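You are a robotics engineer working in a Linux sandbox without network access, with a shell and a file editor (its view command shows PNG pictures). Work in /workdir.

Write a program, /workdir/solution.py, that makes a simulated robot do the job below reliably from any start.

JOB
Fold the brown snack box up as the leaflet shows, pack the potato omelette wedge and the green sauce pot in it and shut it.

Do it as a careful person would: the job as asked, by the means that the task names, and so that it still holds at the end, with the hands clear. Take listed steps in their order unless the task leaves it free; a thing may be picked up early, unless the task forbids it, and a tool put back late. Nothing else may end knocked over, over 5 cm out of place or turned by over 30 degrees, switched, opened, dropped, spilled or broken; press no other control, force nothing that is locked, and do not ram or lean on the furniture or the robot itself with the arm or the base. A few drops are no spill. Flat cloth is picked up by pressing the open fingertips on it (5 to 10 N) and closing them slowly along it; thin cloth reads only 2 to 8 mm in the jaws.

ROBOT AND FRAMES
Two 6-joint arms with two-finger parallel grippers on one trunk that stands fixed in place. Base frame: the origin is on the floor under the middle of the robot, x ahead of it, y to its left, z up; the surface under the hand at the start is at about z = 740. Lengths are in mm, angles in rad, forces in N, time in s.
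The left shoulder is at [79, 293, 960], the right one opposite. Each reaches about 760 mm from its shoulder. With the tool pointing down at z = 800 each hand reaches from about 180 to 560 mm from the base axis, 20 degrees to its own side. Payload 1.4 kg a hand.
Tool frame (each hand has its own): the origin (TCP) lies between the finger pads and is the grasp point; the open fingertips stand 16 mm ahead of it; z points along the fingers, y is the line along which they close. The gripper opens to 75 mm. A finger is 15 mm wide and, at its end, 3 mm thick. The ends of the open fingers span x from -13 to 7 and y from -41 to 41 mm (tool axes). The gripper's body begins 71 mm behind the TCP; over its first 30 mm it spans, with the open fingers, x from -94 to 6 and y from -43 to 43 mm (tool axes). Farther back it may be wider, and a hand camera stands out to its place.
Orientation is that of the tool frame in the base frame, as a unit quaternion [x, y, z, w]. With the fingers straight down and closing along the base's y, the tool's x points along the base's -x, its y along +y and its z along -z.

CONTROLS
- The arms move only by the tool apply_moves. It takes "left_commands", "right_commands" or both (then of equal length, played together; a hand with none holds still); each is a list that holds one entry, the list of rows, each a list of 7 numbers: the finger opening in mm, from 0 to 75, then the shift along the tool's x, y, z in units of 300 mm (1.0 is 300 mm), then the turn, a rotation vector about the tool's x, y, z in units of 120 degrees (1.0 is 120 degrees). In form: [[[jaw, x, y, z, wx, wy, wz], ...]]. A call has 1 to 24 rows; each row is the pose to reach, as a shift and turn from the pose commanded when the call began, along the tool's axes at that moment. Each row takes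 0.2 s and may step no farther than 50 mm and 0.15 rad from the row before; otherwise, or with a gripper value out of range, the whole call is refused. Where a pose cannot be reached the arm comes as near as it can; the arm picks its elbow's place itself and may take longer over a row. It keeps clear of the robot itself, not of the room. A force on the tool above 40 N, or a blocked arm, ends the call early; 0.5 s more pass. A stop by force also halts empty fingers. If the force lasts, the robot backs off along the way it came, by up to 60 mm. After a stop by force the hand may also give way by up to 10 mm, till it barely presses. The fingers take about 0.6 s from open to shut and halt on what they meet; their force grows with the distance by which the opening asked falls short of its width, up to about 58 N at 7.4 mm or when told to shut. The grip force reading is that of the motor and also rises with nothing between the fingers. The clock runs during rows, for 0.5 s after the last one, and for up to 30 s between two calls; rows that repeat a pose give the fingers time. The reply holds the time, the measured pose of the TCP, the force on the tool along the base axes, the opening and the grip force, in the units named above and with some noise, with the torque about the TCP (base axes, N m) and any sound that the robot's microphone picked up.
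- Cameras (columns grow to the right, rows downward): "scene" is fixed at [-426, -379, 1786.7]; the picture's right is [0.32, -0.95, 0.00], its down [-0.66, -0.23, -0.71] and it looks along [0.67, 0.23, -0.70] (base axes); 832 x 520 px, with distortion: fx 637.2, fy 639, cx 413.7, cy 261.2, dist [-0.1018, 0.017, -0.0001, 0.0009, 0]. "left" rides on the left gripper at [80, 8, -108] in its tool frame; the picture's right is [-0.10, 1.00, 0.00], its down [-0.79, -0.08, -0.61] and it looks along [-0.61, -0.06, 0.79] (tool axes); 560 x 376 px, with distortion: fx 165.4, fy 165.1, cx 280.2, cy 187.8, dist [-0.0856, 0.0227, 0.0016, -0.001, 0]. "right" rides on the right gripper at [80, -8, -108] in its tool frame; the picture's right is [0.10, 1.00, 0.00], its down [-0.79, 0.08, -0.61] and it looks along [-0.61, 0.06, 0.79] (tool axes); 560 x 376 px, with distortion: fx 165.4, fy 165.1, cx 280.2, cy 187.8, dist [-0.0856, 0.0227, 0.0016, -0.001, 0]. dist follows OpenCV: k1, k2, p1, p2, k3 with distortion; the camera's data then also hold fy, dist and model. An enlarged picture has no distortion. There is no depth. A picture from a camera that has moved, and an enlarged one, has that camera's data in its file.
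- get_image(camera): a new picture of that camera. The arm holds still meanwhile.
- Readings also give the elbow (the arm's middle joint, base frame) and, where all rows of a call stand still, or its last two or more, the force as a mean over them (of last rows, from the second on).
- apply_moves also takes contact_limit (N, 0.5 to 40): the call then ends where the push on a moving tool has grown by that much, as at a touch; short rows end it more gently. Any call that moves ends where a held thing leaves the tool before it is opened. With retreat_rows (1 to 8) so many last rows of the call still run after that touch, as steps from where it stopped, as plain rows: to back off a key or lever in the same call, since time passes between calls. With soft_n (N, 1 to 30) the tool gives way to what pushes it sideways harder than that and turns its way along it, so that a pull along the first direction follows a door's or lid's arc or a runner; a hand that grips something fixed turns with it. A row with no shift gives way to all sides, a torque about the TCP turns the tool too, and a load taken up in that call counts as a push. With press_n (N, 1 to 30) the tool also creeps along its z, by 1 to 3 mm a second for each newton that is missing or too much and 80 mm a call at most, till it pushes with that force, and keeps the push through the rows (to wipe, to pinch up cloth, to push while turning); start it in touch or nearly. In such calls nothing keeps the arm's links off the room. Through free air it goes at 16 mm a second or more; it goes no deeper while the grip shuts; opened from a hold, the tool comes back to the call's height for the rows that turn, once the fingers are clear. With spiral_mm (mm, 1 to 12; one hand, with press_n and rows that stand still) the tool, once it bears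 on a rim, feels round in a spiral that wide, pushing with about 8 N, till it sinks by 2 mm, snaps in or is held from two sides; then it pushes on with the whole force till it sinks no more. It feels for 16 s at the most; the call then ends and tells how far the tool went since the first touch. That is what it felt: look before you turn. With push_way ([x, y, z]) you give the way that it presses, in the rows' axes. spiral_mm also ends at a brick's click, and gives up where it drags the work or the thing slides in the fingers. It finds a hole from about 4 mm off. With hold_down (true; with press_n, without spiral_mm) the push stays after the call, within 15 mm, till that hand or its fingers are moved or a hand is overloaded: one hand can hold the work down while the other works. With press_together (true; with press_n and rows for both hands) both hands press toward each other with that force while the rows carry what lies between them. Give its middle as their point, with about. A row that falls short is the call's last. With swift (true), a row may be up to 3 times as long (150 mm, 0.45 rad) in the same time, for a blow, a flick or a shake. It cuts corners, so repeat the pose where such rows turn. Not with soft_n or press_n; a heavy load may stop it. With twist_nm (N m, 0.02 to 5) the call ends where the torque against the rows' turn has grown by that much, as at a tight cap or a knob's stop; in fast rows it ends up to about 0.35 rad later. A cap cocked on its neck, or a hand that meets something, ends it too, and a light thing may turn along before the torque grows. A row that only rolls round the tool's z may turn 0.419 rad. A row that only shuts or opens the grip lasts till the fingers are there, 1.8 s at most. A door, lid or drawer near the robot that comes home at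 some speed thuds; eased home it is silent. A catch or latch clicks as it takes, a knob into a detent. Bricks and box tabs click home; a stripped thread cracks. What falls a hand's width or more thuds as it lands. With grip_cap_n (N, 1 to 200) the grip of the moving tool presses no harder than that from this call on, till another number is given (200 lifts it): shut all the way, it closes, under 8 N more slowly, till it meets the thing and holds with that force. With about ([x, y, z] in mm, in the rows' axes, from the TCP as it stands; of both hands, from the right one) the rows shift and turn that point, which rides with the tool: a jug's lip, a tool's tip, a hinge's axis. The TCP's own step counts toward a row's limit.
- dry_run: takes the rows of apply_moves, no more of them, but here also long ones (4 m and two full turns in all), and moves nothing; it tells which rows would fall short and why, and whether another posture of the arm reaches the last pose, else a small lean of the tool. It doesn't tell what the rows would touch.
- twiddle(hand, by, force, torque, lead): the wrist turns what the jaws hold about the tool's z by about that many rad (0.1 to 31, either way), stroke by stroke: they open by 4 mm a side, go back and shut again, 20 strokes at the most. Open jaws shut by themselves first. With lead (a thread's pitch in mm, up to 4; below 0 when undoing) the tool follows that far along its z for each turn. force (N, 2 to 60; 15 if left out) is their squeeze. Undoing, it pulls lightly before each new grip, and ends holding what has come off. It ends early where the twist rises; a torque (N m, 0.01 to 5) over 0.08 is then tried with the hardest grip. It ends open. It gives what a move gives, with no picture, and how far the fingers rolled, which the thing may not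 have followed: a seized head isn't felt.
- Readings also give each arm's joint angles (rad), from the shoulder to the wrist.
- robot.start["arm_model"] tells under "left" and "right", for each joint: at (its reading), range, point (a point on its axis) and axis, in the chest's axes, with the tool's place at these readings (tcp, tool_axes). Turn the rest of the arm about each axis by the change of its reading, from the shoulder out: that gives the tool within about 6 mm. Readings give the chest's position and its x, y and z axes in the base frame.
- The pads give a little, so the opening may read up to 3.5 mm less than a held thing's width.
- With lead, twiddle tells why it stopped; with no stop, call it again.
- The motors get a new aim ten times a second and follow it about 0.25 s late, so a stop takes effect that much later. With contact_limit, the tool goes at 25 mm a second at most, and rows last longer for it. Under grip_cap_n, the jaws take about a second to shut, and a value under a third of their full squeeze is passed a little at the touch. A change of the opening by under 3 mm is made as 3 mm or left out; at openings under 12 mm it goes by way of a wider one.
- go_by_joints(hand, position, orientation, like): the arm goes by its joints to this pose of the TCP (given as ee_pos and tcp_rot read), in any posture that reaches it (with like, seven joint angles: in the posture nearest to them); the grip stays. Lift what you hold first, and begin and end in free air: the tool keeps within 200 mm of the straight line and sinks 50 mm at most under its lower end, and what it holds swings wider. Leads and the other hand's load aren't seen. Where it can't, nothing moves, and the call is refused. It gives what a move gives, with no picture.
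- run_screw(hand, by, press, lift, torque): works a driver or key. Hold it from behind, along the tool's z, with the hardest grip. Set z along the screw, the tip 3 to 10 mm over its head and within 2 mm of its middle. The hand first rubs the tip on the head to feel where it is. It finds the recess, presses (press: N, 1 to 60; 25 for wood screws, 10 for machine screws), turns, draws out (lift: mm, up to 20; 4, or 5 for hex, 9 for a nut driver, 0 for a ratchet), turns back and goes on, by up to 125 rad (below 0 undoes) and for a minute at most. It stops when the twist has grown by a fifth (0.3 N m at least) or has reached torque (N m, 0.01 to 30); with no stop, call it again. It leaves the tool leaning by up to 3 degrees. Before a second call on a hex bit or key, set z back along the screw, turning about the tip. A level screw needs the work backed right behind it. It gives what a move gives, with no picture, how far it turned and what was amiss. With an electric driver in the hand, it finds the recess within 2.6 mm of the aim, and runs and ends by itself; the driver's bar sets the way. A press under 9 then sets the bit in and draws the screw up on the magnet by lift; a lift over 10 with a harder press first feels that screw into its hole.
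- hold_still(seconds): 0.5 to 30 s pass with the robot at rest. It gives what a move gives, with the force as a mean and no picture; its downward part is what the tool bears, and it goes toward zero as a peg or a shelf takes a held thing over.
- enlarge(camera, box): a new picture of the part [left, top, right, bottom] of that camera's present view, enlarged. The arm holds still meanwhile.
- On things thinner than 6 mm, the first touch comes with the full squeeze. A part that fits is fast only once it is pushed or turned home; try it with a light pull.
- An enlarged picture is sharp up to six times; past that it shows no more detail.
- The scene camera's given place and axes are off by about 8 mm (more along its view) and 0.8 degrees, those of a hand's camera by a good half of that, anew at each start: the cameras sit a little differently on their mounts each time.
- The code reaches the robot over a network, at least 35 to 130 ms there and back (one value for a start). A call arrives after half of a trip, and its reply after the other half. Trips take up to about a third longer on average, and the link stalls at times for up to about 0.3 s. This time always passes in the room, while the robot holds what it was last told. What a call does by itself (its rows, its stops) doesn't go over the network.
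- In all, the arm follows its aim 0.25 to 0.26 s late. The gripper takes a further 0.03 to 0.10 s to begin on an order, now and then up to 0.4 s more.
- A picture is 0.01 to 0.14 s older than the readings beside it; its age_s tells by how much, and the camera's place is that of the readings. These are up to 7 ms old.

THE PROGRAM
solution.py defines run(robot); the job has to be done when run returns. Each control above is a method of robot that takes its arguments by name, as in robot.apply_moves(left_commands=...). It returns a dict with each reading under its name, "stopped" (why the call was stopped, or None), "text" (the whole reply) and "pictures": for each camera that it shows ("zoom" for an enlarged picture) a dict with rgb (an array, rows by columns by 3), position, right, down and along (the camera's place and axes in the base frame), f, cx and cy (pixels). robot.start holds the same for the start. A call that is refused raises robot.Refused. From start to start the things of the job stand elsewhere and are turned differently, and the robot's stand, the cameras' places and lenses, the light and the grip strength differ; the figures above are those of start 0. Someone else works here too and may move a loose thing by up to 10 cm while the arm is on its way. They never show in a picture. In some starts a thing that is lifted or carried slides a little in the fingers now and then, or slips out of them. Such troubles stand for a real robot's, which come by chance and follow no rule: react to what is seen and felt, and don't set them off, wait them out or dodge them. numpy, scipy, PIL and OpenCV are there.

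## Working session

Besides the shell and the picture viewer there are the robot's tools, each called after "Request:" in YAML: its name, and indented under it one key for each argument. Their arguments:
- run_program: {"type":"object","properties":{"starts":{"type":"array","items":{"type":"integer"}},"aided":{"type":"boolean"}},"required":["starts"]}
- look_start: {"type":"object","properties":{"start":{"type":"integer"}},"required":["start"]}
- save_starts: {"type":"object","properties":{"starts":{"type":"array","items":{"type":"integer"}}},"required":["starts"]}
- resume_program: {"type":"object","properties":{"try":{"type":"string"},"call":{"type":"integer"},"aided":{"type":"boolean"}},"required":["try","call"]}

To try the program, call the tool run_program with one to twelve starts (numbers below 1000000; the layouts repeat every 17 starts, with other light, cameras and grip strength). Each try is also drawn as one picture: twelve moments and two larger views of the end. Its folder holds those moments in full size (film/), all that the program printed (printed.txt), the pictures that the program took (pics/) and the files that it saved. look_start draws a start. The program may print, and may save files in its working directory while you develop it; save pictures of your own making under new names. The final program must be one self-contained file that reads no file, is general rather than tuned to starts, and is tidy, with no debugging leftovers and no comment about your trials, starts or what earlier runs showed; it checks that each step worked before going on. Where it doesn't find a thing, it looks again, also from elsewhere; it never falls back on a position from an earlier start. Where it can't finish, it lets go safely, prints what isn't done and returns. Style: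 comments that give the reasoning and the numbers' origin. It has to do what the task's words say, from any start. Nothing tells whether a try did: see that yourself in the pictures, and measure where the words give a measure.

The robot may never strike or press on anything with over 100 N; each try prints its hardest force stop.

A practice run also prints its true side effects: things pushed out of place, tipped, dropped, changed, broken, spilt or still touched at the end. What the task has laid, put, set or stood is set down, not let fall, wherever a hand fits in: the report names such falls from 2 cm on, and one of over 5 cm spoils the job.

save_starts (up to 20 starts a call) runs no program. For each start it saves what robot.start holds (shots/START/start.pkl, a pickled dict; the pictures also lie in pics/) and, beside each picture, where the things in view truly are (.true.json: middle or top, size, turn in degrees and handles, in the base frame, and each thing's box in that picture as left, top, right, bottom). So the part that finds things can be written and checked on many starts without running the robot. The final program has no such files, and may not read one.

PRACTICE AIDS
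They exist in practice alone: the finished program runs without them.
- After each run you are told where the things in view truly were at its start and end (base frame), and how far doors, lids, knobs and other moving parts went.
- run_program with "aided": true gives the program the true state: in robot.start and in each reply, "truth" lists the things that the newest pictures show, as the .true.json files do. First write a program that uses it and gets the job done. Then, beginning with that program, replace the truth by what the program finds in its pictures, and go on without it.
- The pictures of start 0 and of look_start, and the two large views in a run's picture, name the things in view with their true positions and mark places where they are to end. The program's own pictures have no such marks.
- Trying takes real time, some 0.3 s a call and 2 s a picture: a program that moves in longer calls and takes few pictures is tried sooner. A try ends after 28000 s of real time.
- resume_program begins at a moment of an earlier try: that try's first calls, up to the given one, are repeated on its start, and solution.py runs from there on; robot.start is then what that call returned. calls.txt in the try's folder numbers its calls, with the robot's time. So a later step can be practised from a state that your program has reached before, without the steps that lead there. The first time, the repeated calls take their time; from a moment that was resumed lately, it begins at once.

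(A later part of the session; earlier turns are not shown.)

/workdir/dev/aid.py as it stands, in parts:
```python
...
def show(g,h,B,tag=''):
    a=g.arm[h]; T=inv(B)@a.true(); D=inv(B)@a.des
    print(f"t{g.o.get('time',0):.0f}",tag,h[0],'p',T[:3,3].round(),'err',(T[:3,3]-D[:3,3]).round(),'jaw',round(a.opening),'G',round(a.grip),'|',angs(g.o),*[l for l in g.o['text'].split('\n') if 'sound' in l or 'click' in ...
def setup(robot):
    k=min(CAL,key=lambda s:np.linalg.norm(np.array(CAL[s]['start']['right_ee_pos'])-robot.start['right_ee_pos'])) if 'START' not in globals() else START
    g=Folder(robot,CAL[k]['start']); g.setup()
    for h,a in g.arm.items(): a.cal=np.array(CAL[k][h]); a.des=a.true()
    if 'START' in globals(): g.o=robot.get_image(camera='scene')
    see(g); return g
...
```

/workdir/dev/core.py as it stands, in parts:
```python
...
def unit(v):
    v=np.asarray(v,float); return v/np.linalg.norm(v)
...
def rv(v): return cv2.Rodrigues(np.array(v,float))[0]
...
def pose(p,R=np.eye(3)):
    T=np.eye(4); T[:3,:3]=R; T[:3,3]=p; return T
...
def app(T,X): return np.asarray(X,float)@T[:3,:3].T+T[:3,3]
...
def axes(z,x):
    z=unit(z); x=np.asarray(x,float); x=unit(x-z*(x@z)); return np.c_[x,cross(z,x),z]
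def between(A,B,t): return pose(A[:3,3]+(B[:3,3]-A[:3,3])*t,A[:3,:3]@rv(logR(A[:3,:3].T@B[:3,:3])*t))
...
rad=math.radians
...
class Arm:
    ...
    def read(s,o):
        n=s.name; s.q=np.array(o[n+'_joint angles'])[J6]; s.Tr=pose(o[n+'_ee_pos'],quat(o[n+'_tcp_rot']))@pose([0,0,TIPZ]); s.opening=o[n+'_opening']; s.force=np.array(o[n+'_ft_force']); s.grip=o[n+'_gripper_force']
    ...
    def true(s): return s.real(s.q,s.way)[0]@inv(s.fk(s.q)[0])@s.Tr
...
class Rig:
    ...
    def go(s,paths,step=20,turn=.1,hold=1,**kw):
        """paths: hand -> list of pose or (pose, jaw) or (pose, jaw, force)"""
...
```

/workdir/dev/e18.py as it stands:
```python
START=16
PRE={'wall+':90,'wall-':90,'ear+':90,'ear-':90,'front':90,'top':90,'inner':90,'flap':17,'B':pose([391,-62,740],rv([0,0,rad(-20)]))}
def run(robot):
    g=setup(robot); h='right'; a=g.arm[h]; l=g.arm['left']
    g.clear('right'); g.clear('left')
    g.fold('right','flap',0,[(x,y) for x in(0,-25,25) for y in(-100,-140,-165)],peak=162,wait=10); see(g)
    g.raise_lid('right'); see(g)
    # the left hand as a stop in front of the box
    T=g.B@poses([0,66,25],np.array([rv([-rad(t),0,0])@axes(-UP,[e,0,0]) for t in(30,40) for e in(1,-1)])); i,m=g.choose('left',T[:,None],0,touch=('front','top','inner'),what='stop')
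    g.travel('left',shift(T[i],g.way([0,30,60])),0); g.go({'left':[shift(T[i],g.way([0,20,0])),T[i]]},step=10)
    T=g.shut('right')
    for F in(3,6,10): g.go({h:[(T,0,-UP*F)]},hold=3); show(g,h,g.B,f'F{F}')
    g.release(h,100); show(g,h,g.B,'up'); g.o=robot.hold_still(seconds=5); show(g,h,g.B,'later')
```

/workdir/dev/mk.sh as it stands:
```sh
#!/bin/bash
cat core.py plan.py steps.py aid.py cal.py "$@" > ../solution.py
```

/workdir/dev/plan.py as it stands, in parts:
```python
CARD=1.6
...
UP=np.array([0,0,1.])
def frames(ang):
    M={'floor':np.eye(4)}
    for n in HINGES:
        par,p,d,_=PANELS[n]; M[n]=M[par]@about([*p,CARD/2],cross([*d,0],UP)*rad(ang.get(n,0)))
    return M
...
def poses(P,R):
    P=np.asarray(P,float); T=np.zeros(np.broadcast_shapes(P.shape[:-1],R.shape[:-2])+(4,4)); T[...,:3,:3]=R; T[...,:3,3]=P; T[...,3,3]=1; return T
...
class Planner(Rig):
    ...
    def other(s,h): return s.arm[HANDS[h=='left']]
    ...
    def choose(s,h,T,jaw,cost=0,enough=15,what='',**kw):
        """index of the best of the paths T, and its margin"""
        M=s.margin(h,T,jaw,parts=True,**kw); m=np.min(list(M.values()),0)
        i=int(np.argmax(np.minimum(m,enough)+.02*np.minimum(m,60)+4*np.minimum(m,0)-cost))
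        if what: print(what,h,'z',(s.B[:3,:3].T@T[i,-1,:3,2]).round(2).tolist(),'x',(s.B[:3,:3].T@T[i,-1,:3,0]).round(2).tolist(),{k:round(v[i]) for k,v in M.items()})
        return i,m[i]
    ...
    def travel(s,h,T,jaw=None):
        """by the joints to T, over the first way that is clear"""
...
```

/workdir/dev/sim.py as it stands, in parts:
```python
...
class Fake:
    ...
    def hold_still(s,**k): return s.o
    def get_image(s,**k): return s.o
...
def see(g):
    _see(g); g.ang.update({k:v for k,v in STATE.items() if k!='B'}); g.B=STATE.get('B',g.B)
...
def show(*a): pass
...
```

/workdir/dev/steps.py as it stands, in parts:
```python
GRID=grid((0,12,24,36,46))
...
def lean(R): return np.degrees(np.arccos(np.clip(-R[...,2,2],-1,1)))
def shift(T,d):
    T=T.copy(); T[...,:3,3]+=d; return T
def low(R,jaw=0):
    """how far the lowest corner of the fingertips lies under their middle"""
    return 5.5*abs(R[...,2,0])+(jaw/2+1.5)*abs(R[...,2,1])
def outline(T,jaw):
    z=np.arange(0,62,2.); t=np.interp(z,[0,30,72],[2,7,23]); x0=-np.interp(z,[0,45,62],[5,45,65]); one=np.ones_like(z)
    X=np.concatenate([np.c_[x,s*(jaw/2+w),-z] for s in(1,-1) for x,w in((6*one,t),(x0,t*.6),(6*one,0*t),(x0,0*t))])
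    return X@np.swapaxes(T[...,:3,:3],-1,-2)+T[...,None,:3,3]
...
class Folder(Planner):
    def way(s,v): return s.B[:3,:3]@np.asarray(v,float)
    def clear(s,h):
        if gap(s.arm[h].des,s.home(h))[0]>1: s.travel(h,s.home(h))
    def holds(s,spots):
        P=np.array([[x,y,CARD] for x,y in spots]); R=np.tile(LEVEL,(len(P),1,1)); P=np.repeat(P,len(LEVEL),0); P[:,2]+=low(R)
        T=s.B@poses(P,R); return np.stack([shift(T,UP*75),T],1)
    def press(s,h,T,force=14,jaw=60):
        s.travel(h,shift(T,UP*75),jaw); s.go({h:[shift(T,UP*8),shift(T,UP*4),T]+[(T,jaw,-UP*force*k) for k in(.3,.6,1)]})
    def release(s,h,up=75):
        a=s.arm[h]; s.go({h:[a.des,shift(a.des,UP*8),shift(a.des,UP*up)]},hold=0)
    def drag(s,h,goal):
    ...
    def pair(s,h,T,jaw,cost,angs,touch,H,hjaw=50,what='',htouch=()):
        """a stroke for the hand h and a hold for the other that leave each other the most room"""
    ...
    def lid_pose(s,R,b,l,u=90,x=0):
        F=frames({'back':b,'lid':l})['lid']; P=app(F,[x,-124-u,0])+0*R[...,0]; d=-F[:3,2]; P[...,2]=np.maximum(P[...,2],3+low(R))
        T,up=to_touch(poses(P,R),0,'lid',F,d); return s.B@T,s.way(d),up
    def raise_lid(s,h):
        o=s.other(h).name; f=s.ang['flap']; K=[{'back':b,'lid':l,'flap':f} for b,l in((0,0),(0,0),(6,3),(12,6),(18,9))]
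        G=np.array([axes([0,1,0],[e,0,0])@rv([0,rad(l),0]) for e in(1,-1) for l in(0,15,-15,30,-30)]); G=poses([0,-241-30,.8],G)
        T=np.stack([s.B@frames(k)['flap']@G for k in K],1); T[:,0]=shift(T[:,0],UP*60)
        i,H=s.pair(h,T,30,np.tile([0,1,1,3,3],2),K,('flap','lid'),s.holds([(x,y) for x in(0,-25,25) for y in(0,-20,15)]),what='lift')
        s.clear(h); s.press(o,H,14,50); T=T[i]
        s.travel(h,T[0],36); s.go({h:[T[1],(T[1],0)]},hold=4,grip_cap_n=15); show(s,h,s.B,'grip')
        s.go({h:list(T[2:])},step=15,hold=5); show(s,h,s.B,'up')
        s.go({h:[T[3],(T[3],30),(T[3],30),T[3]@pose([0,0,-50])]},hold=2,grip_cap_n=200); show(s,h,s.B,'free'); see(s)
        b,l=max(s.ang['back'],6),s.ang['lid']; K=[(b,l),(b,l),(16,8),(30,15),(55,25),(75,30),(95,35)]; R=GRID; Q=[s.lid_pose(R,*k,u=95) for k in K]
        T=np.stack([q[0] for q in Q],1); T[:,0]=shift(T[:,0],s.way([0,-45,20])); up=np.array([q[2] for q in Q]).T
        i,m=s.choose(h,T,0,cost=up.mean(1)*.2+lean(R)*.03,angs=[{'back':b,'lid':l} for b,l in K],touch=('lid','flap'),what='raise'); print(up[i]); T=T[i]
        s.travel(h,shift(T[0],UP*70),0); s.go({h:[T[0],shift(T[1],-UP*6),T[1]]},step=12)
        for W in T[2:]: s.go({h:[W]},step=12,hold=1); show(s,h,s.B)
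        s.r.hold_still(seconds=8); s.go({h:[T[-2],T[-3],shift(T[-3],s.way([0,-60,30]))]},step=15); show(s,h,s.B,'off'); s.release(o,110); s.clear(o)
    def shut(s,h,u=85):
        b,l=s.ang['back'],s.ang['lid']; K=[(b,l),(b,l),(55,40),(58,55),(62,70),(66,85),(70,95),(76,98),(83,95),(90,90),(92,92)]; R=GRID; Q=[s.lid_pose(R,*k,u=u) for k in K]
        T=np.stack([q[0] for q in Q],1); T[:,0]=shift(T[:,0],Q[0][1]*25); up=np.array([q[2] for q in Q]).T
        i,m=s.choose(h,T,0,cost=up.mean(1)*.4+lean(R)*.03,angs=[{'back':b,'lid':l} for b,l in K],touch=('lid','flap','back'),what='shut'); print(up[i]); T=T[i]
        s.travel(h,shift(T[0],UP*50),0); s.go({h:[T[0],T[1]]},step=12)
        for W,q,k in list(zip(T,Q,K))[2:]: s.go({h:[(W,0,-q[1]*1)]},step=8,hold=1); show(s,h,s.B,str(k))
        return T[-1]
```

```bash
cd /workdir/dev; python - <<'EOF'
s=open('steps.py').read()
s=s.replace("P=app(F,[x,-124-u,0])+0*R[...,0]; d=-F[:3,2]; P[...,2]=np.maximum(P[...,2],3+low(R))","P,d=(app(F,[x,-124-u,0]),-F[:3,2]) if b+l>60 else (app(F,[x,-241,0])-UP*18,np.array([0,-1.,0]))\n        P=P+0*R[...,0]; P[...,2]=np.maximum(P[...,2],3+low(R))")
s=s.replace("s.go({h:[T[0],shift(T[1],-UP*6),T[1]]},step=12)","s.go({h:[T[0],shift(T[1],s.way([0,-25,0])),T[1]]},step=12)")
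open('steps.py','w').write(s)
EOF
./mk.sh e18.py; python sim.py 16
```

```text
flap right z[-0.1, 0.2, -1.0] x[-1.0, -0.0, 0.1] p[   0. -205.   14.] hold z[-0.1, -0.2, -1.0] x[-0.2, -0.9, 0.3] p[ -25. -100.    3.] [27. 17. 24.] {}

lift right z[-0.3, -0.4, -0.9] x[-1.0, 0.1, 0.2] p[   0. -213.  100.] hold z[0.2, -0.1, -1.0] x[-0.8, 0.5, -0.3] p[  0. -20.   3.] [36. 15. 30.] {}
raise right z [-0.29, 0.51, -0.81] x [0.4, -0.7, -0.59] {'reach': -30, 'table': 22, 'room': 99, 'trunk': 99, 'pot': 99, 'wedge': 99, 'box': 99, 'rival': 99}
[ 6.  6. 10. 10. 16.  0.  0.]
stop left z [-0.0, -0.64, -0.77] x [-1.0, -0.0, 0.0] {'reach': 56, 'table': 40, 'room': 99, 'trunk': 99, 'pot': 99, 'wedge': 77, 'box': 12, 'rival': 99}
shut right z [0.0, 0.59, -0.81] x [-1.0, 0.0, 0.0] {'reach': 145, 'table': 75, 'room': 94, 'trunk': 99, 'pot': 99, 'wedge': 99, 'box': 29, 'rival': 39}
[0. 0. 0. 0. 0. 0. 0. 0. 0. 0. 0.]
calls 44 cpu 5
```

```bash
cd /workdir/dev; python - <<'EOF'
s=open('steps.py').read()
i=s.index("    def raise_lid"); j=s.index("    def shut")
s=s[:i]+'''    def raise_paths(s,b,l):
        K=[(b,l),(b,l),(16,8),(30,13),(45,18),(70,20),(95,20)]; Q=[s.lid_pose(GRID,*k,u=90) for k in K]
        T=np.stack([q[0] for q in Q],1); T[:,0]=shift(T[:,0],s.way([0,-45,20])); up=np.array([q[2] for q in Q]).T
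        return T,up.mean(1)*.2+lean(GRID)*.03,[{'back':b,'lid':l} for b,l in K]
    def raise_lid(s,h):
        o=s.other(h).name; T,cost,K=s.raise_paths(8,3)
        i,H=s.pair(h,T,0,cost,K,('flap','lid'),s.holds([(x,y) for x in(0,-25,25) for y in(0,-20,15,30)]),what='raise')
        s.clear(h); s.press(o,H,14,50); K=[{'back':b,'lid':l} for b,l in((0,0),(0,0),(6,3),(12,6),(18,9))]
        G=np.array([axes([0,1,0],[e,0,0])@rv([0,rad(l),0]) for e in(1,-1) for l in(0,15,-15,30,-30)]); G=poses([0,-241-30,.8],G)
        T=np.stack([s.B@frames({**k,'flap':s.ang['flap']})['flap']@G for k in K],1); T[:,0]=shift(T[:,0],UP*60)
        T=T[s.choose(h,T,30,np.tile([0,1,1,3,3],2),angs=K,touch=('flap','lid'),what='lift')[0]]
        s.travel(h,T[0],36); s.go({h:[T[1],(T[1],0)]},hold=4,grip_cap_n=15); show(s,h,s.B,'grip')
        s.go({h:list(T[2:])},step=15,hold=5); show(s,h,s.B,'up')
        s.go({h:[T[3],(T[3],30),(T[3],30),T[3]@pose([0,0,-50])]},hold=2,grip_cap_n=200); show(s,h,s.B,'free'); see(s)
        T,cost,K=s.raise_paths(max(s.ang['back'],5),s.ang['lid']); T=T[s.choose(h,T,0,cost,angs=K,touch=('lid','flap'),what='raise')[0]]
        s.travel(h,shift(T[0],UP*70),0); s.go({h:[T[0],shift(T[1],s.way([0,-25,0])),T[1]]},step=12)
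        for W in T[2:]: s.go({h:[W]},step=12,hold=1); show(s,h,s.B)
        s.r.hold_still(seconds=8); s.go({h:[T[-2],T[-3],shift(T[-3],s.way([0,-60,30]))]},step=15); show(s,h,s.B,'off'); see(s); s.release(o,110); s.clear(o)
'''+s[j:]
open('steps.py','w').write(s)
EOF
./mk.sh e18.py; python sim.py 16
```

```text
flap right z[-0.1, 0.2, -1.0] x[-1.0, -0.0, 0.1] p[   0. -205.   14.] hold z[-0.1, -0.2, -1.0] x[-0.2, -0.9, 0.3] p[ -25. -100.    3.] [27. 17. 24.] {}

raise right z[0.0, 0.6, -0.8] x[-0.5, 0.7, 0.5] p[  0. -22. 146.] hold z[-0.3, -0.6, -0.8] x[0.4, 0.7, -0.6] p[ 0. 30.  5.] [19. -7. 20.] {}
lift right z [-0.0, -0.42, -0.91] x [-1.0, -0.0, 0.0] {'reach': 79, 'table': 52, 'room': 78, 'trunk': 99, 'pot': 99, 'wedge': 99, 'box': 58, 'rival': 90}
raise right z [0.0, 0.59, -0.81] x [-0.87, 0.4, 0.29] {'reach': 127, 'table': 15, 'room': 39, 'trunk': 48, 'pot': 99, 'wedge': 99, 'box': 31, 'rival': 19}Traceback (most recent call last):
  File "/workdir/dev/sim.py", line 35, in <module>
    t=time.time(); r=Fake(int(sys.argv[1])); run(r); print('calls',r.n,'cpu',round(time.time()-t))
                                             ~~~^^^
  File "<string>", line 449, in run
  File "/workdir/dev/sim.py", line 29, in new
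    r=old(s,*a,**k); f(*a); return True,60
  File "<string>", line 405, in raise_lid
  File "<string>", line 292, in release
  File "<string>", line 91, in go
RuntimeError: UNREACH left [401.3 -33.8 855.1] 28 [0.6, 1.1, 0.63, 1.54, 0.89, -1.9]
```

```bash
cd /workdir/dev; python - <<'EOF'
s=open('steps.py').read()
s=s.replace("K=[(b,l),(b,l),(16,8),(30,13),(45,18),(70,20),(95,20)]; Q=[s.lid_pose(GRID,*k,u=90) for k in K]","K=[(b,l),(b,l),(16,8),(30,13),(48,15),(70,12),(95,10)]; Q=[s.lid_pose(GRID,*k,u=np.interp(k[0],[48,95],[85,40])) for k in K]")
s=s.replace("a=s.arm[h]; s.go({h:[a.des,shift(a.des,UP*8),shift(a.des,UP*up)]},hold=0)","a=s.arm[h]; s.go({h:[a.des,shift(a.des,UP*8),shift(a.des,unit(UP-a.des[:3,2])*up)]},hold=0)")
s=s.replace("s.release(o,110)","s.release(o,90)")
open('steps.py','w').write(s)
EOF
./mk.sh e18.py; python sim.py 16
```

```text
flap right z[-0.1, 0.2, -1.0] x[-1.0, -0.0, 0.1] p[   0. -205.   14.] hold z[-0.1, -0.2, -1.0] x[-0.2, -0.9, 0.3] p[ -25. -100.    3.] [27. 17. 24.] {}

raise right z[0.0, 0.6, -0.8] x[-0.9, 0.4, 0.3] p[  0. -50. 102.] hold z[-0.0, -0.6, -0.8] x[0.0, 0.8, -0.6] p[0. 0. 5.] [23.  1. 23.] {}
lift right z [-0.0, -0.42, -0.91] x [-1.0, -0.0, 0.0] {'reach': 79, 'table': 52, 'room': 78, 'trunk': 99, 'pot': 99, 'wedge': 99, 'box': 58, 'rival': 89}
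raise right z [0.0, 0.59, -0.81] x [-0.87, 0.4, 0.29] {'reach': 127, 'table': 15, 'room': 39, 'trunk': 48, 'pot': 99, 'wedge': 99, 'box': 31, 'rival': 23}
stop left z [-0.0, -0.64, -0.77] x [-1.0, -0.0, 0.0] {'reach': 56, 'table': 40, 'room': 99, 'trunk': 99, 'pot': 99, 'wedge': 77, 'box': 12, 'rival': 99}
shut right z [0.0, 0.59, -0.81] x [-1.0, 0.0, 0.0] {'reach': 145, 'table': 75, 'room': 94, 'trunk': 99, 'pot': 99, 'wedge': 99, 'box': 29, 'rival': 39}
[0. 0. 0. 0. 0. 0. 0. 0. 0. 0. 0.]
calls 45 cpu 6
```

Request:
resume_program:
  try: "036_start16"
  call: 175
  aided: true

```text
start 16: the program crashed; ended at 606 s after 34 calls; force stops 0; side effects: none; picture: runs/037_start16/film.png
truly, at the start (base frame, mm): brown snack box middle [454.0, -51.0, 741.0], turned 165.0 degrees; potato omelette wedge middle [543.0, 170.0, 752.0], turned -49.0 degrees; brown snack box inside top [454.0, -53.0, 742.0], turned 165.0 degrees; green sauce pot middle [644.0, 100.0, 752.0], turned -161.0 degrees; brown snack box lid flap middle [383.0, -310.0, 741.0], turned to 0.0 degrees (shut 90.0, open 0.0); leaflet middle [599.0, -357.0, 873.0], turned -139.0 degrees; brown snack box lid middle [406.0, -228.0, 741.0], turned to -0.0 degrees (shut 90.0, open 0.0); brown snack box back wall middle [429.0, -141.0, 741.0], turned to -0.0 degrees (shut 90.0, open 0.0)
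truly, at the end (base frame, mm): brown snack box middle [582.0, 734.0, 89.0], turned -49.0 degrees; potato omelette wedge middle [543.0, 170.0, 752.0], turned -49.0 degrees; brown snack box inside top [581.0, 733.0, 89.0], turned -49.0 degrees; green sauce pot middle [644.0, 100.0, 752.0], turned -161.0 degrees; leaflet middle [599.0, -357.0, 873.0], turned -139.0 degrees
truly, parts that move: brown snack box lid flap turns from 90 (shut) to 0 (open) degrees: 0 at the start, 0 to 163.5 on the way, 64.8 at the end; brown snack box lid turns from 90 (shut) to 0 (open) degrees: -0 at the start, -0 to 10.8 on the way, 10.6 at the end; brown snack box back wall turns from 90 (shut) to 0 (open) degrees: -0 at the start, -0.9 to 91.4 on the way, 91.3 at the end; brown snack box wall top turns from 90 (shut) to 0 (open) degrees: 53.7 at the start, 42.2 to 96.3 on the way, 95 at the end; brown snack box inner wall turns from 90 (shut) to 0 (open) degrees: 125.9 at the start, 84.1 to 126.5 on the way, 84.3 at the end; brown snack box front wall turns from 90 (shut) to 0 (open) degrees: 90.4 at the start, 89.6 to 90.4 on the way, 89.6 at the end; brown snack box right ear turns from 90 (shut) to 0 (open) degrees: 90 at the start, 89.6 to 90 on the way, 89.6 at the end; brown snack box right side wall turns from 90 (shut) to 0 (open) degrees: 89.7 at the start, 89.7 to 89.7 on the way, 89.7 at the end
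t567 free r p [  -0. -198.  122.] err [-0.  1.  0.] jaw 30 G 0 | back=14 ear-=90 flap=98 front=90 inner=84 lid=6 top=95 wall+=90 wall-=90 box 391 -62 741 160 t0
raise right z [0.0, 0.59, -0.81] x [-0.87, 0.4, 0.29] {'reach': 126, 'table': 48, 'room': 56, 'trunk': 51, 'pot': 99, 'wedge': 99, 'box': 36, 'rival': 23}
t576  r p [  -3. -225.   44.] err [-3. -2. -3.] jaw 0 G 46 | back=16 ear-=90 flap=98 front=90 inner=84 lid=6 top=95 wall+=90 wall-=90 box 391 -62 741 160 t0
t578  r p [  -3. -198.   91.] err [-3. -1. -2.] jaw 0 G 46 | back=32 ear-=90 flap=98 front=90 inner=84 lid=9 top=95 wall+=90 wall-=90 box 391 -62 741 160 t0
t580  r p [  -0. -147.  123.] err [-0. -0.  3.] jaw 0 G 46 | back=52 ear-=90 flap=98 front=90 inner=84 lid=9 top=95 wall+=90 wall-=90 box 391 -62 741 160 t0
t581  r p [  -1. -100.  120.] err [-1. -3. -2.] jaw 0 G 46 | back=70 ear-=90 flap=98 front=90 inner=84 lid=10 top=95 wall+=90 wall-=90 box 391 -62 741 160 t0
t583  r p [ -2. -55.  99.] err [-2. -5. -3.] jaw 0 G 47 | back=91 ear-=90 flap=98 front=90 inner=84 lid=11 top=95 wall+=90 wall-=90 box 391 -62 741 160 t0
t595 off r p [  -0. -207.  152.] err [-0.  0.  2.] jaw 0 G 46 | back=91 ear-=90 flap=97 front=90 inner=84 lid=11 top=95 wall+=90 wall-=90 box 391 -62 741 160 t0
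stop left z [0.0, -0.5, -0.87] x [-1.0, 0.0, 0.0] {'reach': -32, 'table': 43, 'room': 99, 'trunk': 99, 'pot': 99, 'wedge': 99, 'box': 99, 'rival': 99}
TIGHT travel left {'table': 90, 'room': 0, 'trunk': -73, 'pot': 99, 'wedge': 99, 'box': 36, 'rival': 99}
STOP None ["left hand out of reach, approached as far as the arm can: row 15 (row 15: the arm would meet the robot's body; short by 16.0 mm and 0.105 rad)"]
Traceback (most recent call last):
  File "solution.py", line 452, in run
    g.travel('left',shift(T[i],g.way([0,30,60])),0); g.go({'left':[shift(T[i],g.way([0,20,0])),T[i]]},step=10)
                                                     ~~~~^^^^^^^^^^^^^^^^^^^^^^^^^^^^^^^^^^^^^^^^^^^^^^^^^^^^^
  File "solution.py", line 91, in go
    if e>25: raise RuntimeError(f'UNREACH {h} {w[0][:3,3]} {round(e)} {q.round(2).tolist()}')
             ^^^^^^^^^^^^^^^^^^^^^^^^^^^^^^^^^^^^^^^^^^^^^^^^^^^^^^^^^^^^^^^^^^^^^^^^^^^^^^^^
RuntimeError: UNREACH left [235.4 279.  765. ] 31 [-0.33, -0.8, 3.05, 0.34, 1.41, 1.26]
```

```bash
cd /workdir; cat runs/037_start16/printed.txt | head -30; tail -22 runs/037_start16/calls.txt
```

```text
flap right z[-0.1, 0.2, -1.0] x[-1.0, -0.0, 0.1] p[   0. -205.   14.] hold z[-0.1, -0.2, -1.0] x[-0.2, -0.9, 0.3] p[ -25. -100.    3.] [27. 17. 24.] {}
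t526  r p [  -2. -243.   44.] err [-2.  5.  4.] jaw 0 G 44 | ear-=90 flap=89 front=90 inner=84 top=95 wall+=90 wall-=90 box 391 -62 741 160 t0
t529  r p [   2. -201.   12.] err [ 2.  4. -2.] jaw 0 G 43 | ear-=90 flap=163 front=90 inner=84 top=95 wall+=90 wall-=90 box 391 -62 741 160 t0
ear-=90 flap=98 front=90 inner=84 top=95 wall+=90 wall-=90 box 391 -62 741 160 t0
raise right z[0.0, 0.6, -0.8] x[-0.9, 0.4, 0.3] p[  0. -50. 102.] hold z[-0.0, -0.6, -0.8] x[0.0, 0.8, -0.6] p[0. 0. 5.] [23.  1. 23.] {}
lift right z [0.0, -0.57, -0.82] x [-1.0, 0.0, 0.0] {'reach': 52, 'table': 50, 'room': 87, 'trunk': 99, 'pot': 99, 'wedge': 99, 'box': 58, 'rival': 56}
t562 grip r p [  -3. -237.   29.] err [-3. -0. -1.] jaw 15 G 0 | ear-=90 flap=98 front=90 inner=84 top=95 wall+=90 wall-=90 box 391 -62 741 160 t0
t564 up r p [  -4. -207.   97.] err [-4.  1. -1.] jaw 2 G 10 | back=20 ear-=90 flap=99 front=90 inner=84 lid=6 top=95 wall+=90 wall-=90 box 391 -62 741 160 t0
t567 free r p [  -0. -198.  122.] err [-0.  1.  0.] jaw 30 G 0 | back=14 ear-=90 flap=98 front=90 inner=84 lid=6 top=95 wall+=90 wall-=90 box 391 -62 741 160 t0
raise right z [0.0, 0.59, -0.81] x [-0.87, 0.4, 0.29] {'reach': 126, 'table': 48, 'room': 56, 'trunk': 51, 'pot': 99, 'wedge': 99, 'box': 36, 'rival': 23}
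t576  r p [  -3. -225.   44.] err [-3. -2. -3.] jaw 0 G 46 | back=16 ear-=90 flap=98 front=90 inner=84 lid=6 top=95 wall+=90 wall-=90 box 391 -62 741 160 t0
t578  r p [  -3. -198.   91.] err [-3. -1. -2.] jaw 0 G 46 | back=32 ear-=90 flap=98 front=90 inner=84 lid=9 top=95 wall+=90 wall-=90 box 391 -62 741 160 t0
t580  r p [  -0. -147.  123.] err [-0. -0.  3.] jaw 0 G 46 | back=52 ear-=90 flap=98 front=90 inner=84 lid=9 top=95 wall+=90 wall-=90 box 391 -62 741 160 t0
t581  r p [  -1. -100.  120.] err [-1. -3. -2.] jaw 0 G 46 | back=70 ear-=90 flap=98 front=90 inner=84 lid=10 top=95 wall+=90 wall-=90 box 391 -62 741 160 t0
t583  r p [ -2. -55.  99.] err [-2. -5. -3.] jaw 0 G 47 | back=91 ear-=90 flap=98 front=90 inner=84 lid=11 top=95 wall+=90 wall-=90 box 391 -62 741 160 t0
t595 off r p [  -0. -207.  152.] err [-0.  0.  2.] jaw 0 G 46 | back=91 ear-=90 flap=97 front=90 inner=84 lid=11 top=95 wall+=90 wall-=90 box 391 -62 741 160 t0
stop left z [0.0, -0.5, -0.87] x [-1.0, 0.0, 0.0] {'reach': -32, 'table': 43, 'room': 99, 'trunk': 99, 'pot': 99, 'wedge': 99, 'box': 99, 'rival': 99}
TIGHT travel left {'table': 90, 'room': 0, 'trunk': -73, 'pot': 99, 'wedge': 99, 'box': 36, 'rival': 99}
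STOP None ["left hand out of reach, approached as far as the arm can: row 15 (row 15: the arm would meet the robot's body; short by 16.0 mm and 0.105 rad)"]
Traceback (most recent call last):
  File "solution.py", line 452, in run
    g.travel('left',shift(T[i],g.way([0,30,60])),0); g.go({'left':[shift(T[i],g.way([0,20,0])),T[i]]},step=10)
                                                     ~~~~^^^^^^^^^^^^^^^^^^^^^^^^^^^^^^^^^^^^^^^^^^^^^^^^^^^^^
  File "solution.py", line 91, in go
    if e>25: raise RuntimeError(f'UNREACH {h} {w[0][:3,3]} {round(e)} {q.round(2).tolist()}')
             ^^^^^^^^^^^^^^^^^^^^^^^^^^^^^^^^^^^^^^^^^^^^^^^^^^^^^^^^^^^^^^^^^^^^^^^^^^^^^^^^
188 542.5 s apply_moves
189 544.5 s apply_moves
190 548.7 s apply_moves
191 551.9 s apply_moves
192 555.1 s apply_moves
193 557.6 s apply_moves
194 559.6 s apply_moves
195 561.8 s apply_moves
196 564.5 s apply_moves
197 567.1 s apply_moves
198 572.0 s apply_moves
199 575.2 s apply_moves
200 576.1 s apply_moves
201 577.9 s apply_moves
202 579.6 s apply_moves
203 581.4 s apply_moves
204 583.1 s apply_moves
205 591.7 s hold_still
206 595.1 s apply_moves
207 597.2 s apply_moves
208 602.7 s apply_moves
209 606.4 s apply_moves
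```

View /workdir/runs/037_start16/film.png

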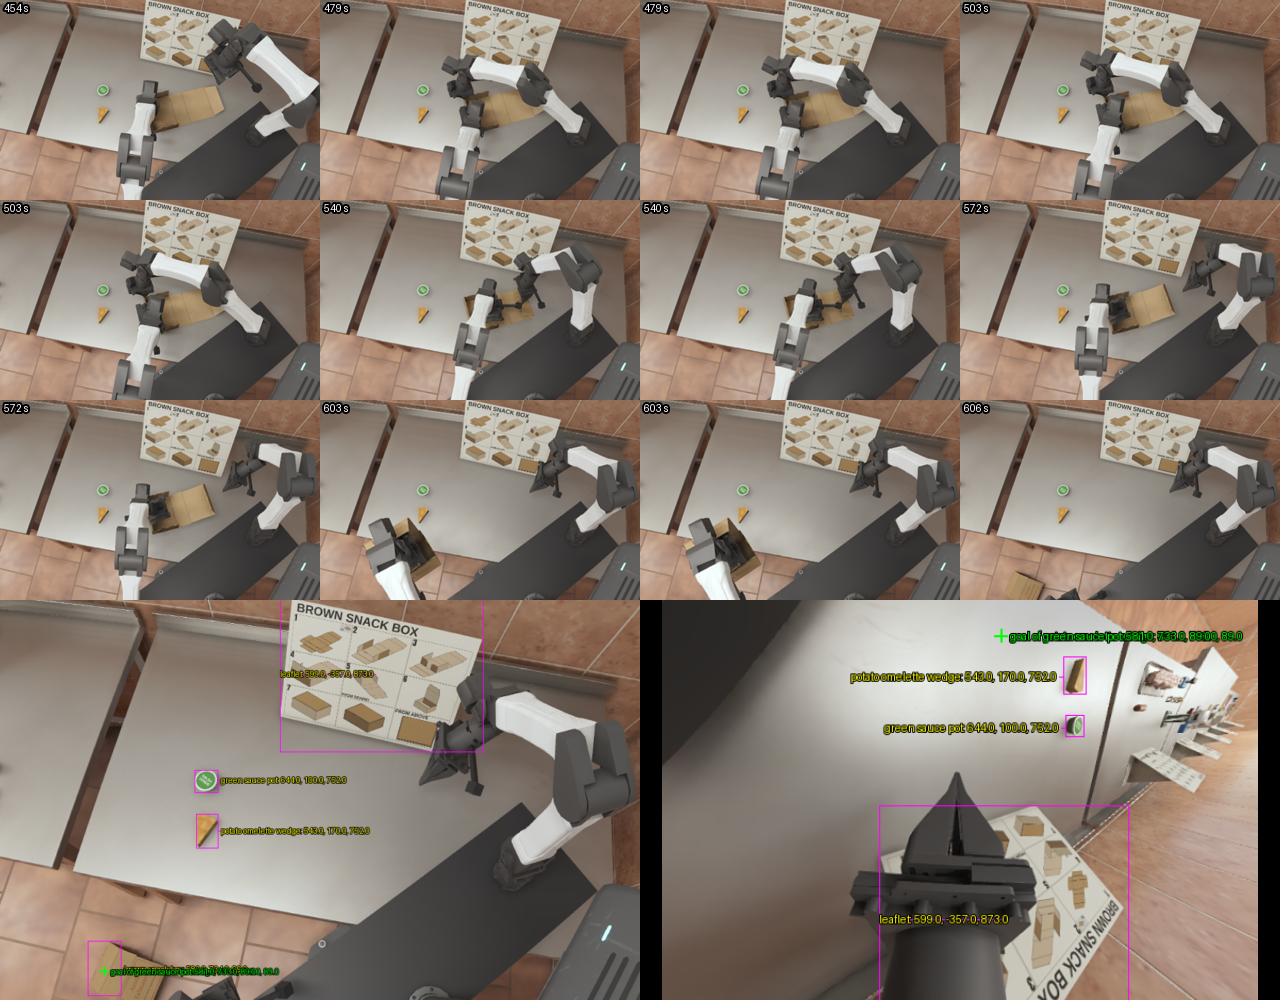

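```bash
cd /workdir/dev
python - <<'EOF'
s=open('steps.py').read()
i=s.index("    def raise_paths")
s=s[:i]+'''    def tip_holds(s,spots):
        P=np.array([[x,y,CARD] for x,y in spots]); R=np.tile(GRID,(len(P),1,1)); P=np.repeat(P,len(GRID),0); P[:,2]+=low(R)
        T=s.B@poses(P,R); return np.stack([shift(T,unit(UP)*30-T[:,:3,2]*75),T],1)
    def raise_lid(s,h):
        o=s.other(h).name; K=[(0,0,42),(0,0,42),(0,0,42),(15,3,55),(35,5,75),(60,8,95),(80,10,110),(92,13,120),(91,-10,130),(91,-35,140),(91,-60,145)]
        K=[{'back':b,'lid':l,'flap':f-b-l} for b,l,f in K]
        G=np.array([axes([0,1,0],[e,0,0])@rv([0,rad(l),0]) for e in(1,-1) for l in(0,12,-12,24,-24)]); G=poses([0,-241-24,.8],G)
        T=np.stack([s.B@frames(k)['flap']@G for k in K],1); T[:,0]=shift(T[:,0],s.way([0,-40,50])); T[:,1]=shift(T[:,1],s.way([0,-40,0]))
        i,H=s.pair(h,T,np.array([34,34,34]+[2]*8),np.tile([0,1,1,3,3],2),K,('flap','lid'),s.tip_holds([(x,y) for x in(0,-25,25) for y in(-10,15)]),0,what='raise')
        s.clear(h); A=shift(H,UP*30-H[:3,2]*75); s.travel(o,A,0); s.go({o:[shift(H,UP*8),shift(H,UP*4),H]+[(H,0,-UP*14*k) for k in(.3,.6,1)]}); T=T[i]
        s.travel(h,T[0],34); s.go({h:[shift(T[1],UP*6),T[1],T[2]]},step=10); show(s,h,s.B,'in')
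        s.go({h:[(T[2],0)]},hold=6,grip_cap_n=25); show(s,h,s.B,'grip')
        for W,k in zip(T[3:],K[3:]):
            F=np.zeros(3) if k['lid']>=0 else s.B[:3,:3]@frames(k)['lid'][:3,1]*2
            s.go({h:[(W,0,F)]},step=15,hold=1); show(s,h,s.B,str(list(k.values())))
        s.o=s.r.hold_still(seconds=10); show(s,h,s.B,'held')
        W=s.B@frames({'back':91,'lid':-28,'flap':70})['flap']@G[i]
        s.go({h:[W,(W,30),(W,30),W@pose([0,0,-45])]},hold=2,grip_cap_n=200); show(s,h,s.B,'free'); see(s)
        s.clear(h); s.go({o:[H,shift(H,UP*8),A]}); s.clear(o); show(s,h,s.B,'done')
'''
open('steps.py','w').write(s)
s=open('aid.py').read()
s=s.replace("if 'sound' in l or 'click' in l","if 'heard' in l")
open('aid.py','w').write(s)
EOF
cat > e18.py <<'EOF'
START=16
PRE={'wall+':90,'wall-':90,'ear+':90,'ear-':90,'front':90,'top':90,'inner':90,'flap':17,'B':pose([391,-62,740],rv([0,0,rad(-20)]))}
def run(robot):
    g=setup(robot); h='right'; a=g.arm[h]; l=g.arm['left']
    g.clear('right'); g.clear('left')
    g.raise_lid('right'); g.o=robot.get_image(camera='scene')
EOF
./mk.sh e18.py; python sim.py 16
```

```text
raise right z[0.4, -0.7, -0.5] x[-0.9, -0.3, -0.2] p[   0. -142.  137.] hold z[0.6, -0.4, -0.7] x[-0.7, -0.6, -0.4] p[-25. -10.   5.] [-64.  -7.   1.] {'reach': -64, 'table': 15}
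TIGHT travel left {'table': 76, 'room': 43, 'trunk': 63, 'pot': 99, 'wedge': 99, 'box': 0, 'rival': 99}
TIGHT travel right {'table': 49, 'room': -7, 'trunk': -30, 'pot': 99, 'wedge': 99, 'box': 36, 'rival': 99}Traceback (most recent call last):
  File "/workdir/dev/sim.py", line 35, in <module>
    t=time.time(); r=Fake(int(sys.argv[1])); run(r); print('calls',r.n,'cpu',round(time.time()-t))
                                             ~~~^^^
  File "<string>", line 442, in run
  File "/workdir/dev/sim.py", line 29, in new
    r=old(s,*a,**k); f(*a); return True,60
  File "<string>", line 402, in raise_lid
  File "<string>", line 91, in go
RuntimeError: UNREACH right [385.  -78.5 936.6] 40 [0.76, 0.75, 0.95, 1.54, 2.14, 1.13]
```

```bash
cd /workdir/dev; python - <<'EOF'
s=open('steps.py').read()
i=s.index("    def raise_lid")
s=s[:i]+'''    def raise_paths(s,b,l):
        K=[(b,l),(b,l),(16,8),(30,13),(48,15),(70,12),(95,10)]; Q=[s.lid_pose(GRID,*k,u=np.interp(k[0],[48,95],[85,40])) for k in K]
        T=np.stack([q[0] for q in Q],1); T[:,0]=shift(T[:,0],s.way([0,-45,20])); up=np.array([q[2] for q in Q]).T
        return T,up.mean(1)*.2+lean(GRID)*.03,[{'back':b,'lid':l} for b,l in K]
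    def raise_lid(s,h):
        o=s.other(h).name; T,cost,K=s.raise_paths(8,3)
        i,H=s.pair(h,T,0,cost,K,('flap','lid'),s.tip_holds([(x,y) for x in(0,-25,25) for y in(-10,10)]),0,what='raise')
        s.clear(h); A=shift(H,UP*30-H[:3,2]*75); s.travel(o,A,0); s.go({o:[shift(H,UP*8),shift(H,UP*4),H]+[(H,0,-UP*14*k) for k in(.3,.6,1)]})
        K=[{'back':b,'lid':l} for b,l in((0,0),(0,0),(6,3),(12,6),(18,9))]
        G=np.array([axes([0,1,0],[e,0,0])@rv([0,rad(l),0]) for e in(1,-1) for l in(0,15,-15,30,-30)]); G=poses([0,-241-30,.8],G)
        T=np.stack([s.B@frames({**k,'flap':s.ang['flap']-k['back']*.7})['flap']@G for k in K],1); T[:,0]=shift(T[:,0],UP*60)
        T=T[s.choose(h,T,30,np.tile([0,1,1,3,3],2),angs=K,touch=('flap','lid'),what='lift')[0]]
        s.travel(h,T[0],36); s.go({h:[T[1],(T[1],0)]},hold=6,grip_cap_n=15); show(s,h,s.B,'grip')
        s.go({h:list(T[2:])},step=15,hold=5); show(s,h,s.B,'up')
        s.go({h:[T[3],(T[3],30),(T[3],30),T[3]@pose([0,0,-50])]},hold=2,grip_cap_n=200); show(s,h,s.B,'free'); see(s)
        T,cost,K=s.raise_paths(max(s.ang['back'],5),s.ang['lid']); T=T[s.choose(h,T,0,cost,angs=K,touch=('lid','flap'),what='raise')[0]]
        s.travel(h,shift(T[0],UP*70),0); s.go({h:[T[0],shift(T[1],s.way([0,-25,0])),T[1]]},step=12)
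        s.go({h:list(T[2:-1])},step=12,hold=1); show(s,h,s.B)
        for t in(.5,.7,.85,1): s.go({h:[between(T[-2],T[-1],t)]},step=12,hold=2); show(s,h,s.B)
        s.go({h:[shift(T[-1],s.way([0,-50,20]))]},step=15); show(s,h,s.B,'off'); see(s)
        s.lean_back(h); s.go({o:[H,shift(H,UP*8),A]}); s.clear(o); show(s,h,s.B,'done')
    def lean_back(s,h):
        R=GRID[lean(GRID)<30]; X=outline(poses(np.zeros(3),R),0); back=-np.where(abs(X[...,2]-25)<4,X[...,1],99).min(1)
        L=[s.ang['lid']]*3+[-15,-35,-52]; K=[{'lid':l} for l in L]
        T=np.stack([s.B@poses(app(frames({**s.ang,**k})['flap'],[0,-294.6,.8])-UP*25+np.outer(back,[0,1,0]),R) for k in K],1)
        T[:,0]=shift(T[:,0],s.way([0,12,55])); T[:,1]=shift(T[:,1],s.way([0,12,0]))
        T=T[s.choose(h,T,0,back*.2+lean(R)*.03,angs=K,touch=('flap',),what='hook')[0]]
        s.travel(h,T[0],0); s.go({h:list(T[1:3])},step=12); show(s,h,s.B)
        for W in T[3:]: s.go({h:[W]},step=12); show(s,h,s.B)
        s.r.hold_still(seconds=4); s.go({h:[T[4],T[3],shift(T[3],s.way([0,12,0])),shift(T[3],s.way([0,12,60]))]},step=15); show(s,h,s.B,'let go'); see(s)
'''
open('steps.py','w').write(s)
EOF
cat > e18.py <<'EOF'
START=16
PRE={'wall+':90,'wall-':90,'ear+':90,'ear-':90,'front':90,'top':90,'inner':90,'flap':98,'B':pose([391,-62,740],rv([0,0,rad(-20)]))}
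def run(robot):
    g=setup(robot); h='right'; a=g.arm[h]; l=g.arm['left']
    g.clear('right'); g.clear('left')
    g.raise_lid('right'); g.clear('right'); g.o=robot.get_image(camera='scene')
EOF
sed -i "s/^hook('raise_lid'.*/_lb=Folder.lean_back\ndef lb(s,h): s.ang.update(back=91,lid=11); STATE.update(back=91,lid=-22); _lb(s,h)\nFolder.lean_back=lb/" sim.py
./mk.sh e18.py; python sim.py 16
```

```text
raise right z[0.0, 0.6, -0.8] x[-0.9, 0.4, 0.3] p[  0. -50. 102.] hold z[0.5, -0.3, -0.8] x[-0.9, -0.1, -0.5] p[ 0. 10.  5.] [23.  0. 28.] {}
lift right z [0.0, -0.38, -0.92] x [-1.0, -0.0, 0.0] {'reach': 85, 'table': 50, 'room': 88, 'trunk': 99, 'pot': 99, 'wedge': 99, 'box': 58, 'rival': 99}
raise right z [0.0, 0.59, -0.81] x [-0.87, 0.4, 0.29] {'reach': 127, 'table': 15, 'room': 39, 'trunk': 48, 'pot': 99, 'wedge': 99, 'box': 36, 'rival': 28}
hook right z [0.2, 0.35, -0.91] x [0.98, -0.04, 0.2] {'reach': -34, 'table': 149, 'room': 99, 'trunk': 99, 'pot': 99, 'wedge': 99, 'box': 99, 'rival': 99}
TIGHT travel right {'table': 125, 'room': 99, 'trunk': 99, 'pot': 99, 'wedge': 99, 'box': -7, 'rival': -42}
calls 28 cpu 4
```

```bash
cd /workdir/dev; cat > x1.py <<'EOF'
src=open('sim.py').read().split("t=time.time()")[0]; exec(src)
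g=setup(Fake(16)); s=g; s.ang.update(back=91,lid=11)
for bx,by,yaw in((391,-62,-20),(391,-62,0),(420,-120,-20),(400,0,-20),(400,-62,-45),(380,-150,-30)):
    s.B=pose([bx,by,740],rv([0,0,rad(yaw)]))
    R=GRID[lean(GRID)<40]; X=outline(poses(np.zeros(3),R),0); back=-np.where(abs(X[...,2]-25)<4,X[...,1],99).min(1)
    L=[s.ang['lid']]*3+[-15,-35,-52]; K=[{'lid':l} for l in L]
    T=np.stack([s.B@poses(app(frames({**s.ang,**k})['flap'],[0,-294.6,.8])-UP*25+np.outer(back,[0,1,0]),R) for k in K],1)
    T[:,0]=shift(T[:,0],s.way([0,12,40])); T[:,1]=shift(T[:,1],s.way([0,12,0]))
    print(bx,by,yaw); s.pair('right',T,0,back*.2+lean(R)*.03,K,('flap',),s.tip_holds([(x,y) for x in(0,-25,25,50) for y in(-25,-10,10)]),0,what='hook')
EOF
python x1.py
```

```text
391 -62 -20
hook right z[0.2, 0.0, -1.0] x[-0.5, -0.9, -0.1] p[   0. -104.  148.] hold z[0.5, -0.3, -0.8] x[0.1, 1.0, -0.3] p[-25.  10.   4.] [31. -6. 11.] {}
391 -62 0
hook right z[0.0, 0.0, -1.0] x[-0.0, -1.0, 0.0] p[   0. -107.  148.] hold z[0.5, -0.3, -0.8] x[0.1, 1.0, -0.3] p[-25.  10.   4.] [18. -6.  0.] {}
420 -120 -20
hook right z[0.0, 0.0, -1.0] x[-0.0, -1.0, 0.0] p[  -0. -107.  148.] hold z[0.5, -0.3, -0.8] x[0.1, 1.0, -0.3] p[-25.  10.   4.] [15. -6. 18.] {'reach': 15}
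400 0 -20
hook right z[0.0, 0.2, -1.0] x[0.5, -0.8, -0.2] p[  0. -98. 148.] hold z[0.7, -0.0, -0.7] x[-0.0, -1.0, -0.0] p[  0. -10.   3.] [20. -8. 23.] {}
400 -62 -45
hook right z[-0.2, 0.1, -1.0] x[0.5, -0.9, -0.2] p[   0. -101.  148.] hold z[0.5, 0.3, -0.8] x[0.1, -1.0, -0.3] p[-25. -10.   4.] [18. -6. 22.] {}
380 -150 -30
hook right z[0.0, 0.0, -1.0] x[-0.0, -1.0, 0.0] p[   0. -107.  148.] hold z[0.5, -0.3, -0.8] x[0.1, 1.0, -0.3] p[-25.  10.   4.] [33. -6. 18.] {}
```

```bash
cd /workdir/dev; python - <<'EOF'
s=open('steps.py').read()
s=s.replace("""        i,H=s.pair(h,T,0,cost,K,('flap','lid'),s.tip_holds([(x,y) for x in(0,-25,25) for y in(-10,10)]),0,what='raise')
        s.clear(h); A=shift(H,UP*30-H[:3,2]*75); s.travel(o,A,0); s.go({o:[shift(H,UP*8),shift(H,UP*4),H]+[(H,0,-UP*14*k) for k in(.3,.6,1)]})
""","""        T,cost,K=s.hook_paths({**s.ang,'back':91,'lid':11})
        i,H=s.pair(h,T,0,cost,K,('flap','lid'),s.front_grips(),30,what='raise',htouch=('front','top','inner','ear+','ear-'))
        s.clear(h); A=shift(H,UP*60); s.travel(o,A,34); s.go({o:[H,(H,0)]},hold=5,grip_cap_n=25); s.go({o:[(H,0,-UP*4)]})
""")
s=s.replace("s.go({o:[H,shift(H,UP*8),A]}); s.clear(o)","s.go({o:[H,(H,30),(H,30),(H,30),A]},grip_cap_n=200); s.clear(o)")
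i=s.index("    def lean_back")
s=s[:i]+'''    def front_grips(s):
        H=s.B@np.array([pose([x,59.5,30],axes(-UP,[f,0,0])@rv([0,rad(l),0])) for x in(-35,-10,15,35) for f in(1,-1) for l in(0,20,-20,33,-33,45,-45)])
        return np.stack([shift(H,UP*60),H],1)
    def hook_paths(s,ang):
        R=GRID[lean(GRID)<30]; X=outline(poses(np.zeros(3),R),0); back=-np.where(abs(X[...,2]-25)<4,X[...,1],99).min(1)
        K=[{**ang,'lid':l} for l in[ang['lid']]*3+[-15,-35,-52]]
        T=np.stack([s.B@poses(app(frames(k)['flap'],[0,-294.6,.8])-UP*25+np.outer(back,[0,1,0]),R) for k in K],1)
        T[:,0]=shift(T[:,0],s.way([0,12,45])); T[:,1]=shift(T[:,1],s.way([0,12,0]))
        return T,back*.2+lean(R)*.03,K
    def lean_back(s,h):
        T,cost,K=s.hook_paths(s.ang); T=T[s.choose(h,T,0,cost,angs=K,touch=('flap',),what='hook')[0]]
        s.travel(h,T[0],0); s.go({h:list(T[1:3])},step=12); show(s,h,s.B)
        for W in T[3:]: s.go({h:[W]},step=12); show(s,h,s.B)
        s.r.hold_still(seconds=4); s.go({h:[T[4],T[3],shift(T[3],s.way([0,12,0])),shift(T[3],s.way([0,12,60]))]},step=15); show(s,h,s.B,'let go'); see(s)
'''
open('steps.py','w').write(s)
EOF
./mk.sh e18.py; python sim.py 16
```

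```text
raise right z[-0.1, 0.2, -1.0] x[-0.0, -1.0, -0.2] p[   0. -101.  148.] hold z[0.7, 0.0, -0.7] x[-0.7, 0.0, -0.7] p[-35.  60.  30.] [31. -2.  5.] {}
lift right z [0.0, -0.38, -0.92] x [-1.0, -0.0, 0.0] {'reach': 85, 'table': 50, 'room': 88, 'trunk': 99, 'pot': 99, 'wedge': 99, 'box': 58, 'rival': 99}
raise right z [0.0, 0.59, -0.81] x [-0.87, 0.4, 0.29] {'reach': 127, 'table': 15, 'room': 39, 'trunk': 48, 'pot': 99, 'wedge': 99, 'box': 36, 'rival': 70}
hook right z [-0.1, 0.18, -0.98] x [-0.01, -0.98, -0.18] {'reach': 31, 'table': 155, 'room': 99, 'trunk': 99, 'pot': 99, 'wedge': 99, 'box': 35, 'rival': 6}
calls 27 cpu 2
```

```bash
cd /workdir/dev; python - <<'EOF'
import json,cv2,numpy as np,glob
ims=[]
for s in range(17):
    for c in('left','right','scene'):
        T={t['name']:t for t in json.load(open(f'../shots/{s}/pics/000_{c}.true.json'))['things']}
        im=cv2.imread(f'../shots/{s}/pics/000_{c}.png')
        for n in('potato omelette wedge','green sauce pot'):
            if n in T and 'box' in T[n]:
                b=T[n]['box']; cx,cy=(b[0]+b[2])//2,(b[1]+b[3])//2
                if c=='scene' or max(b[2]-b[0],b[3]-b[1])>24:
                    x=cv2.getRectSubPix(im,(64,64),(cx,cy)); x=cv2.resize(x,(128,128),interpolation=cv2.INTER_CUBIC); cv2.putText(x,f"{s}{c[0]} {T[n]['yaw']:.0f}",(2,12),0,.4,(0,0,255),1); ims.append((n,x))
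ims=[x for n,x in sorted(ims,key=lambda a:a[0])]
while len(ims)%10: ims.append(ims[0]*0)
cv2.imwrite('../pics/m.png',np.vstack([np.hstack(ims[i:i+10]) for i in range(0,len(ims),10)]))
EOF
```

```text
(no output)
```

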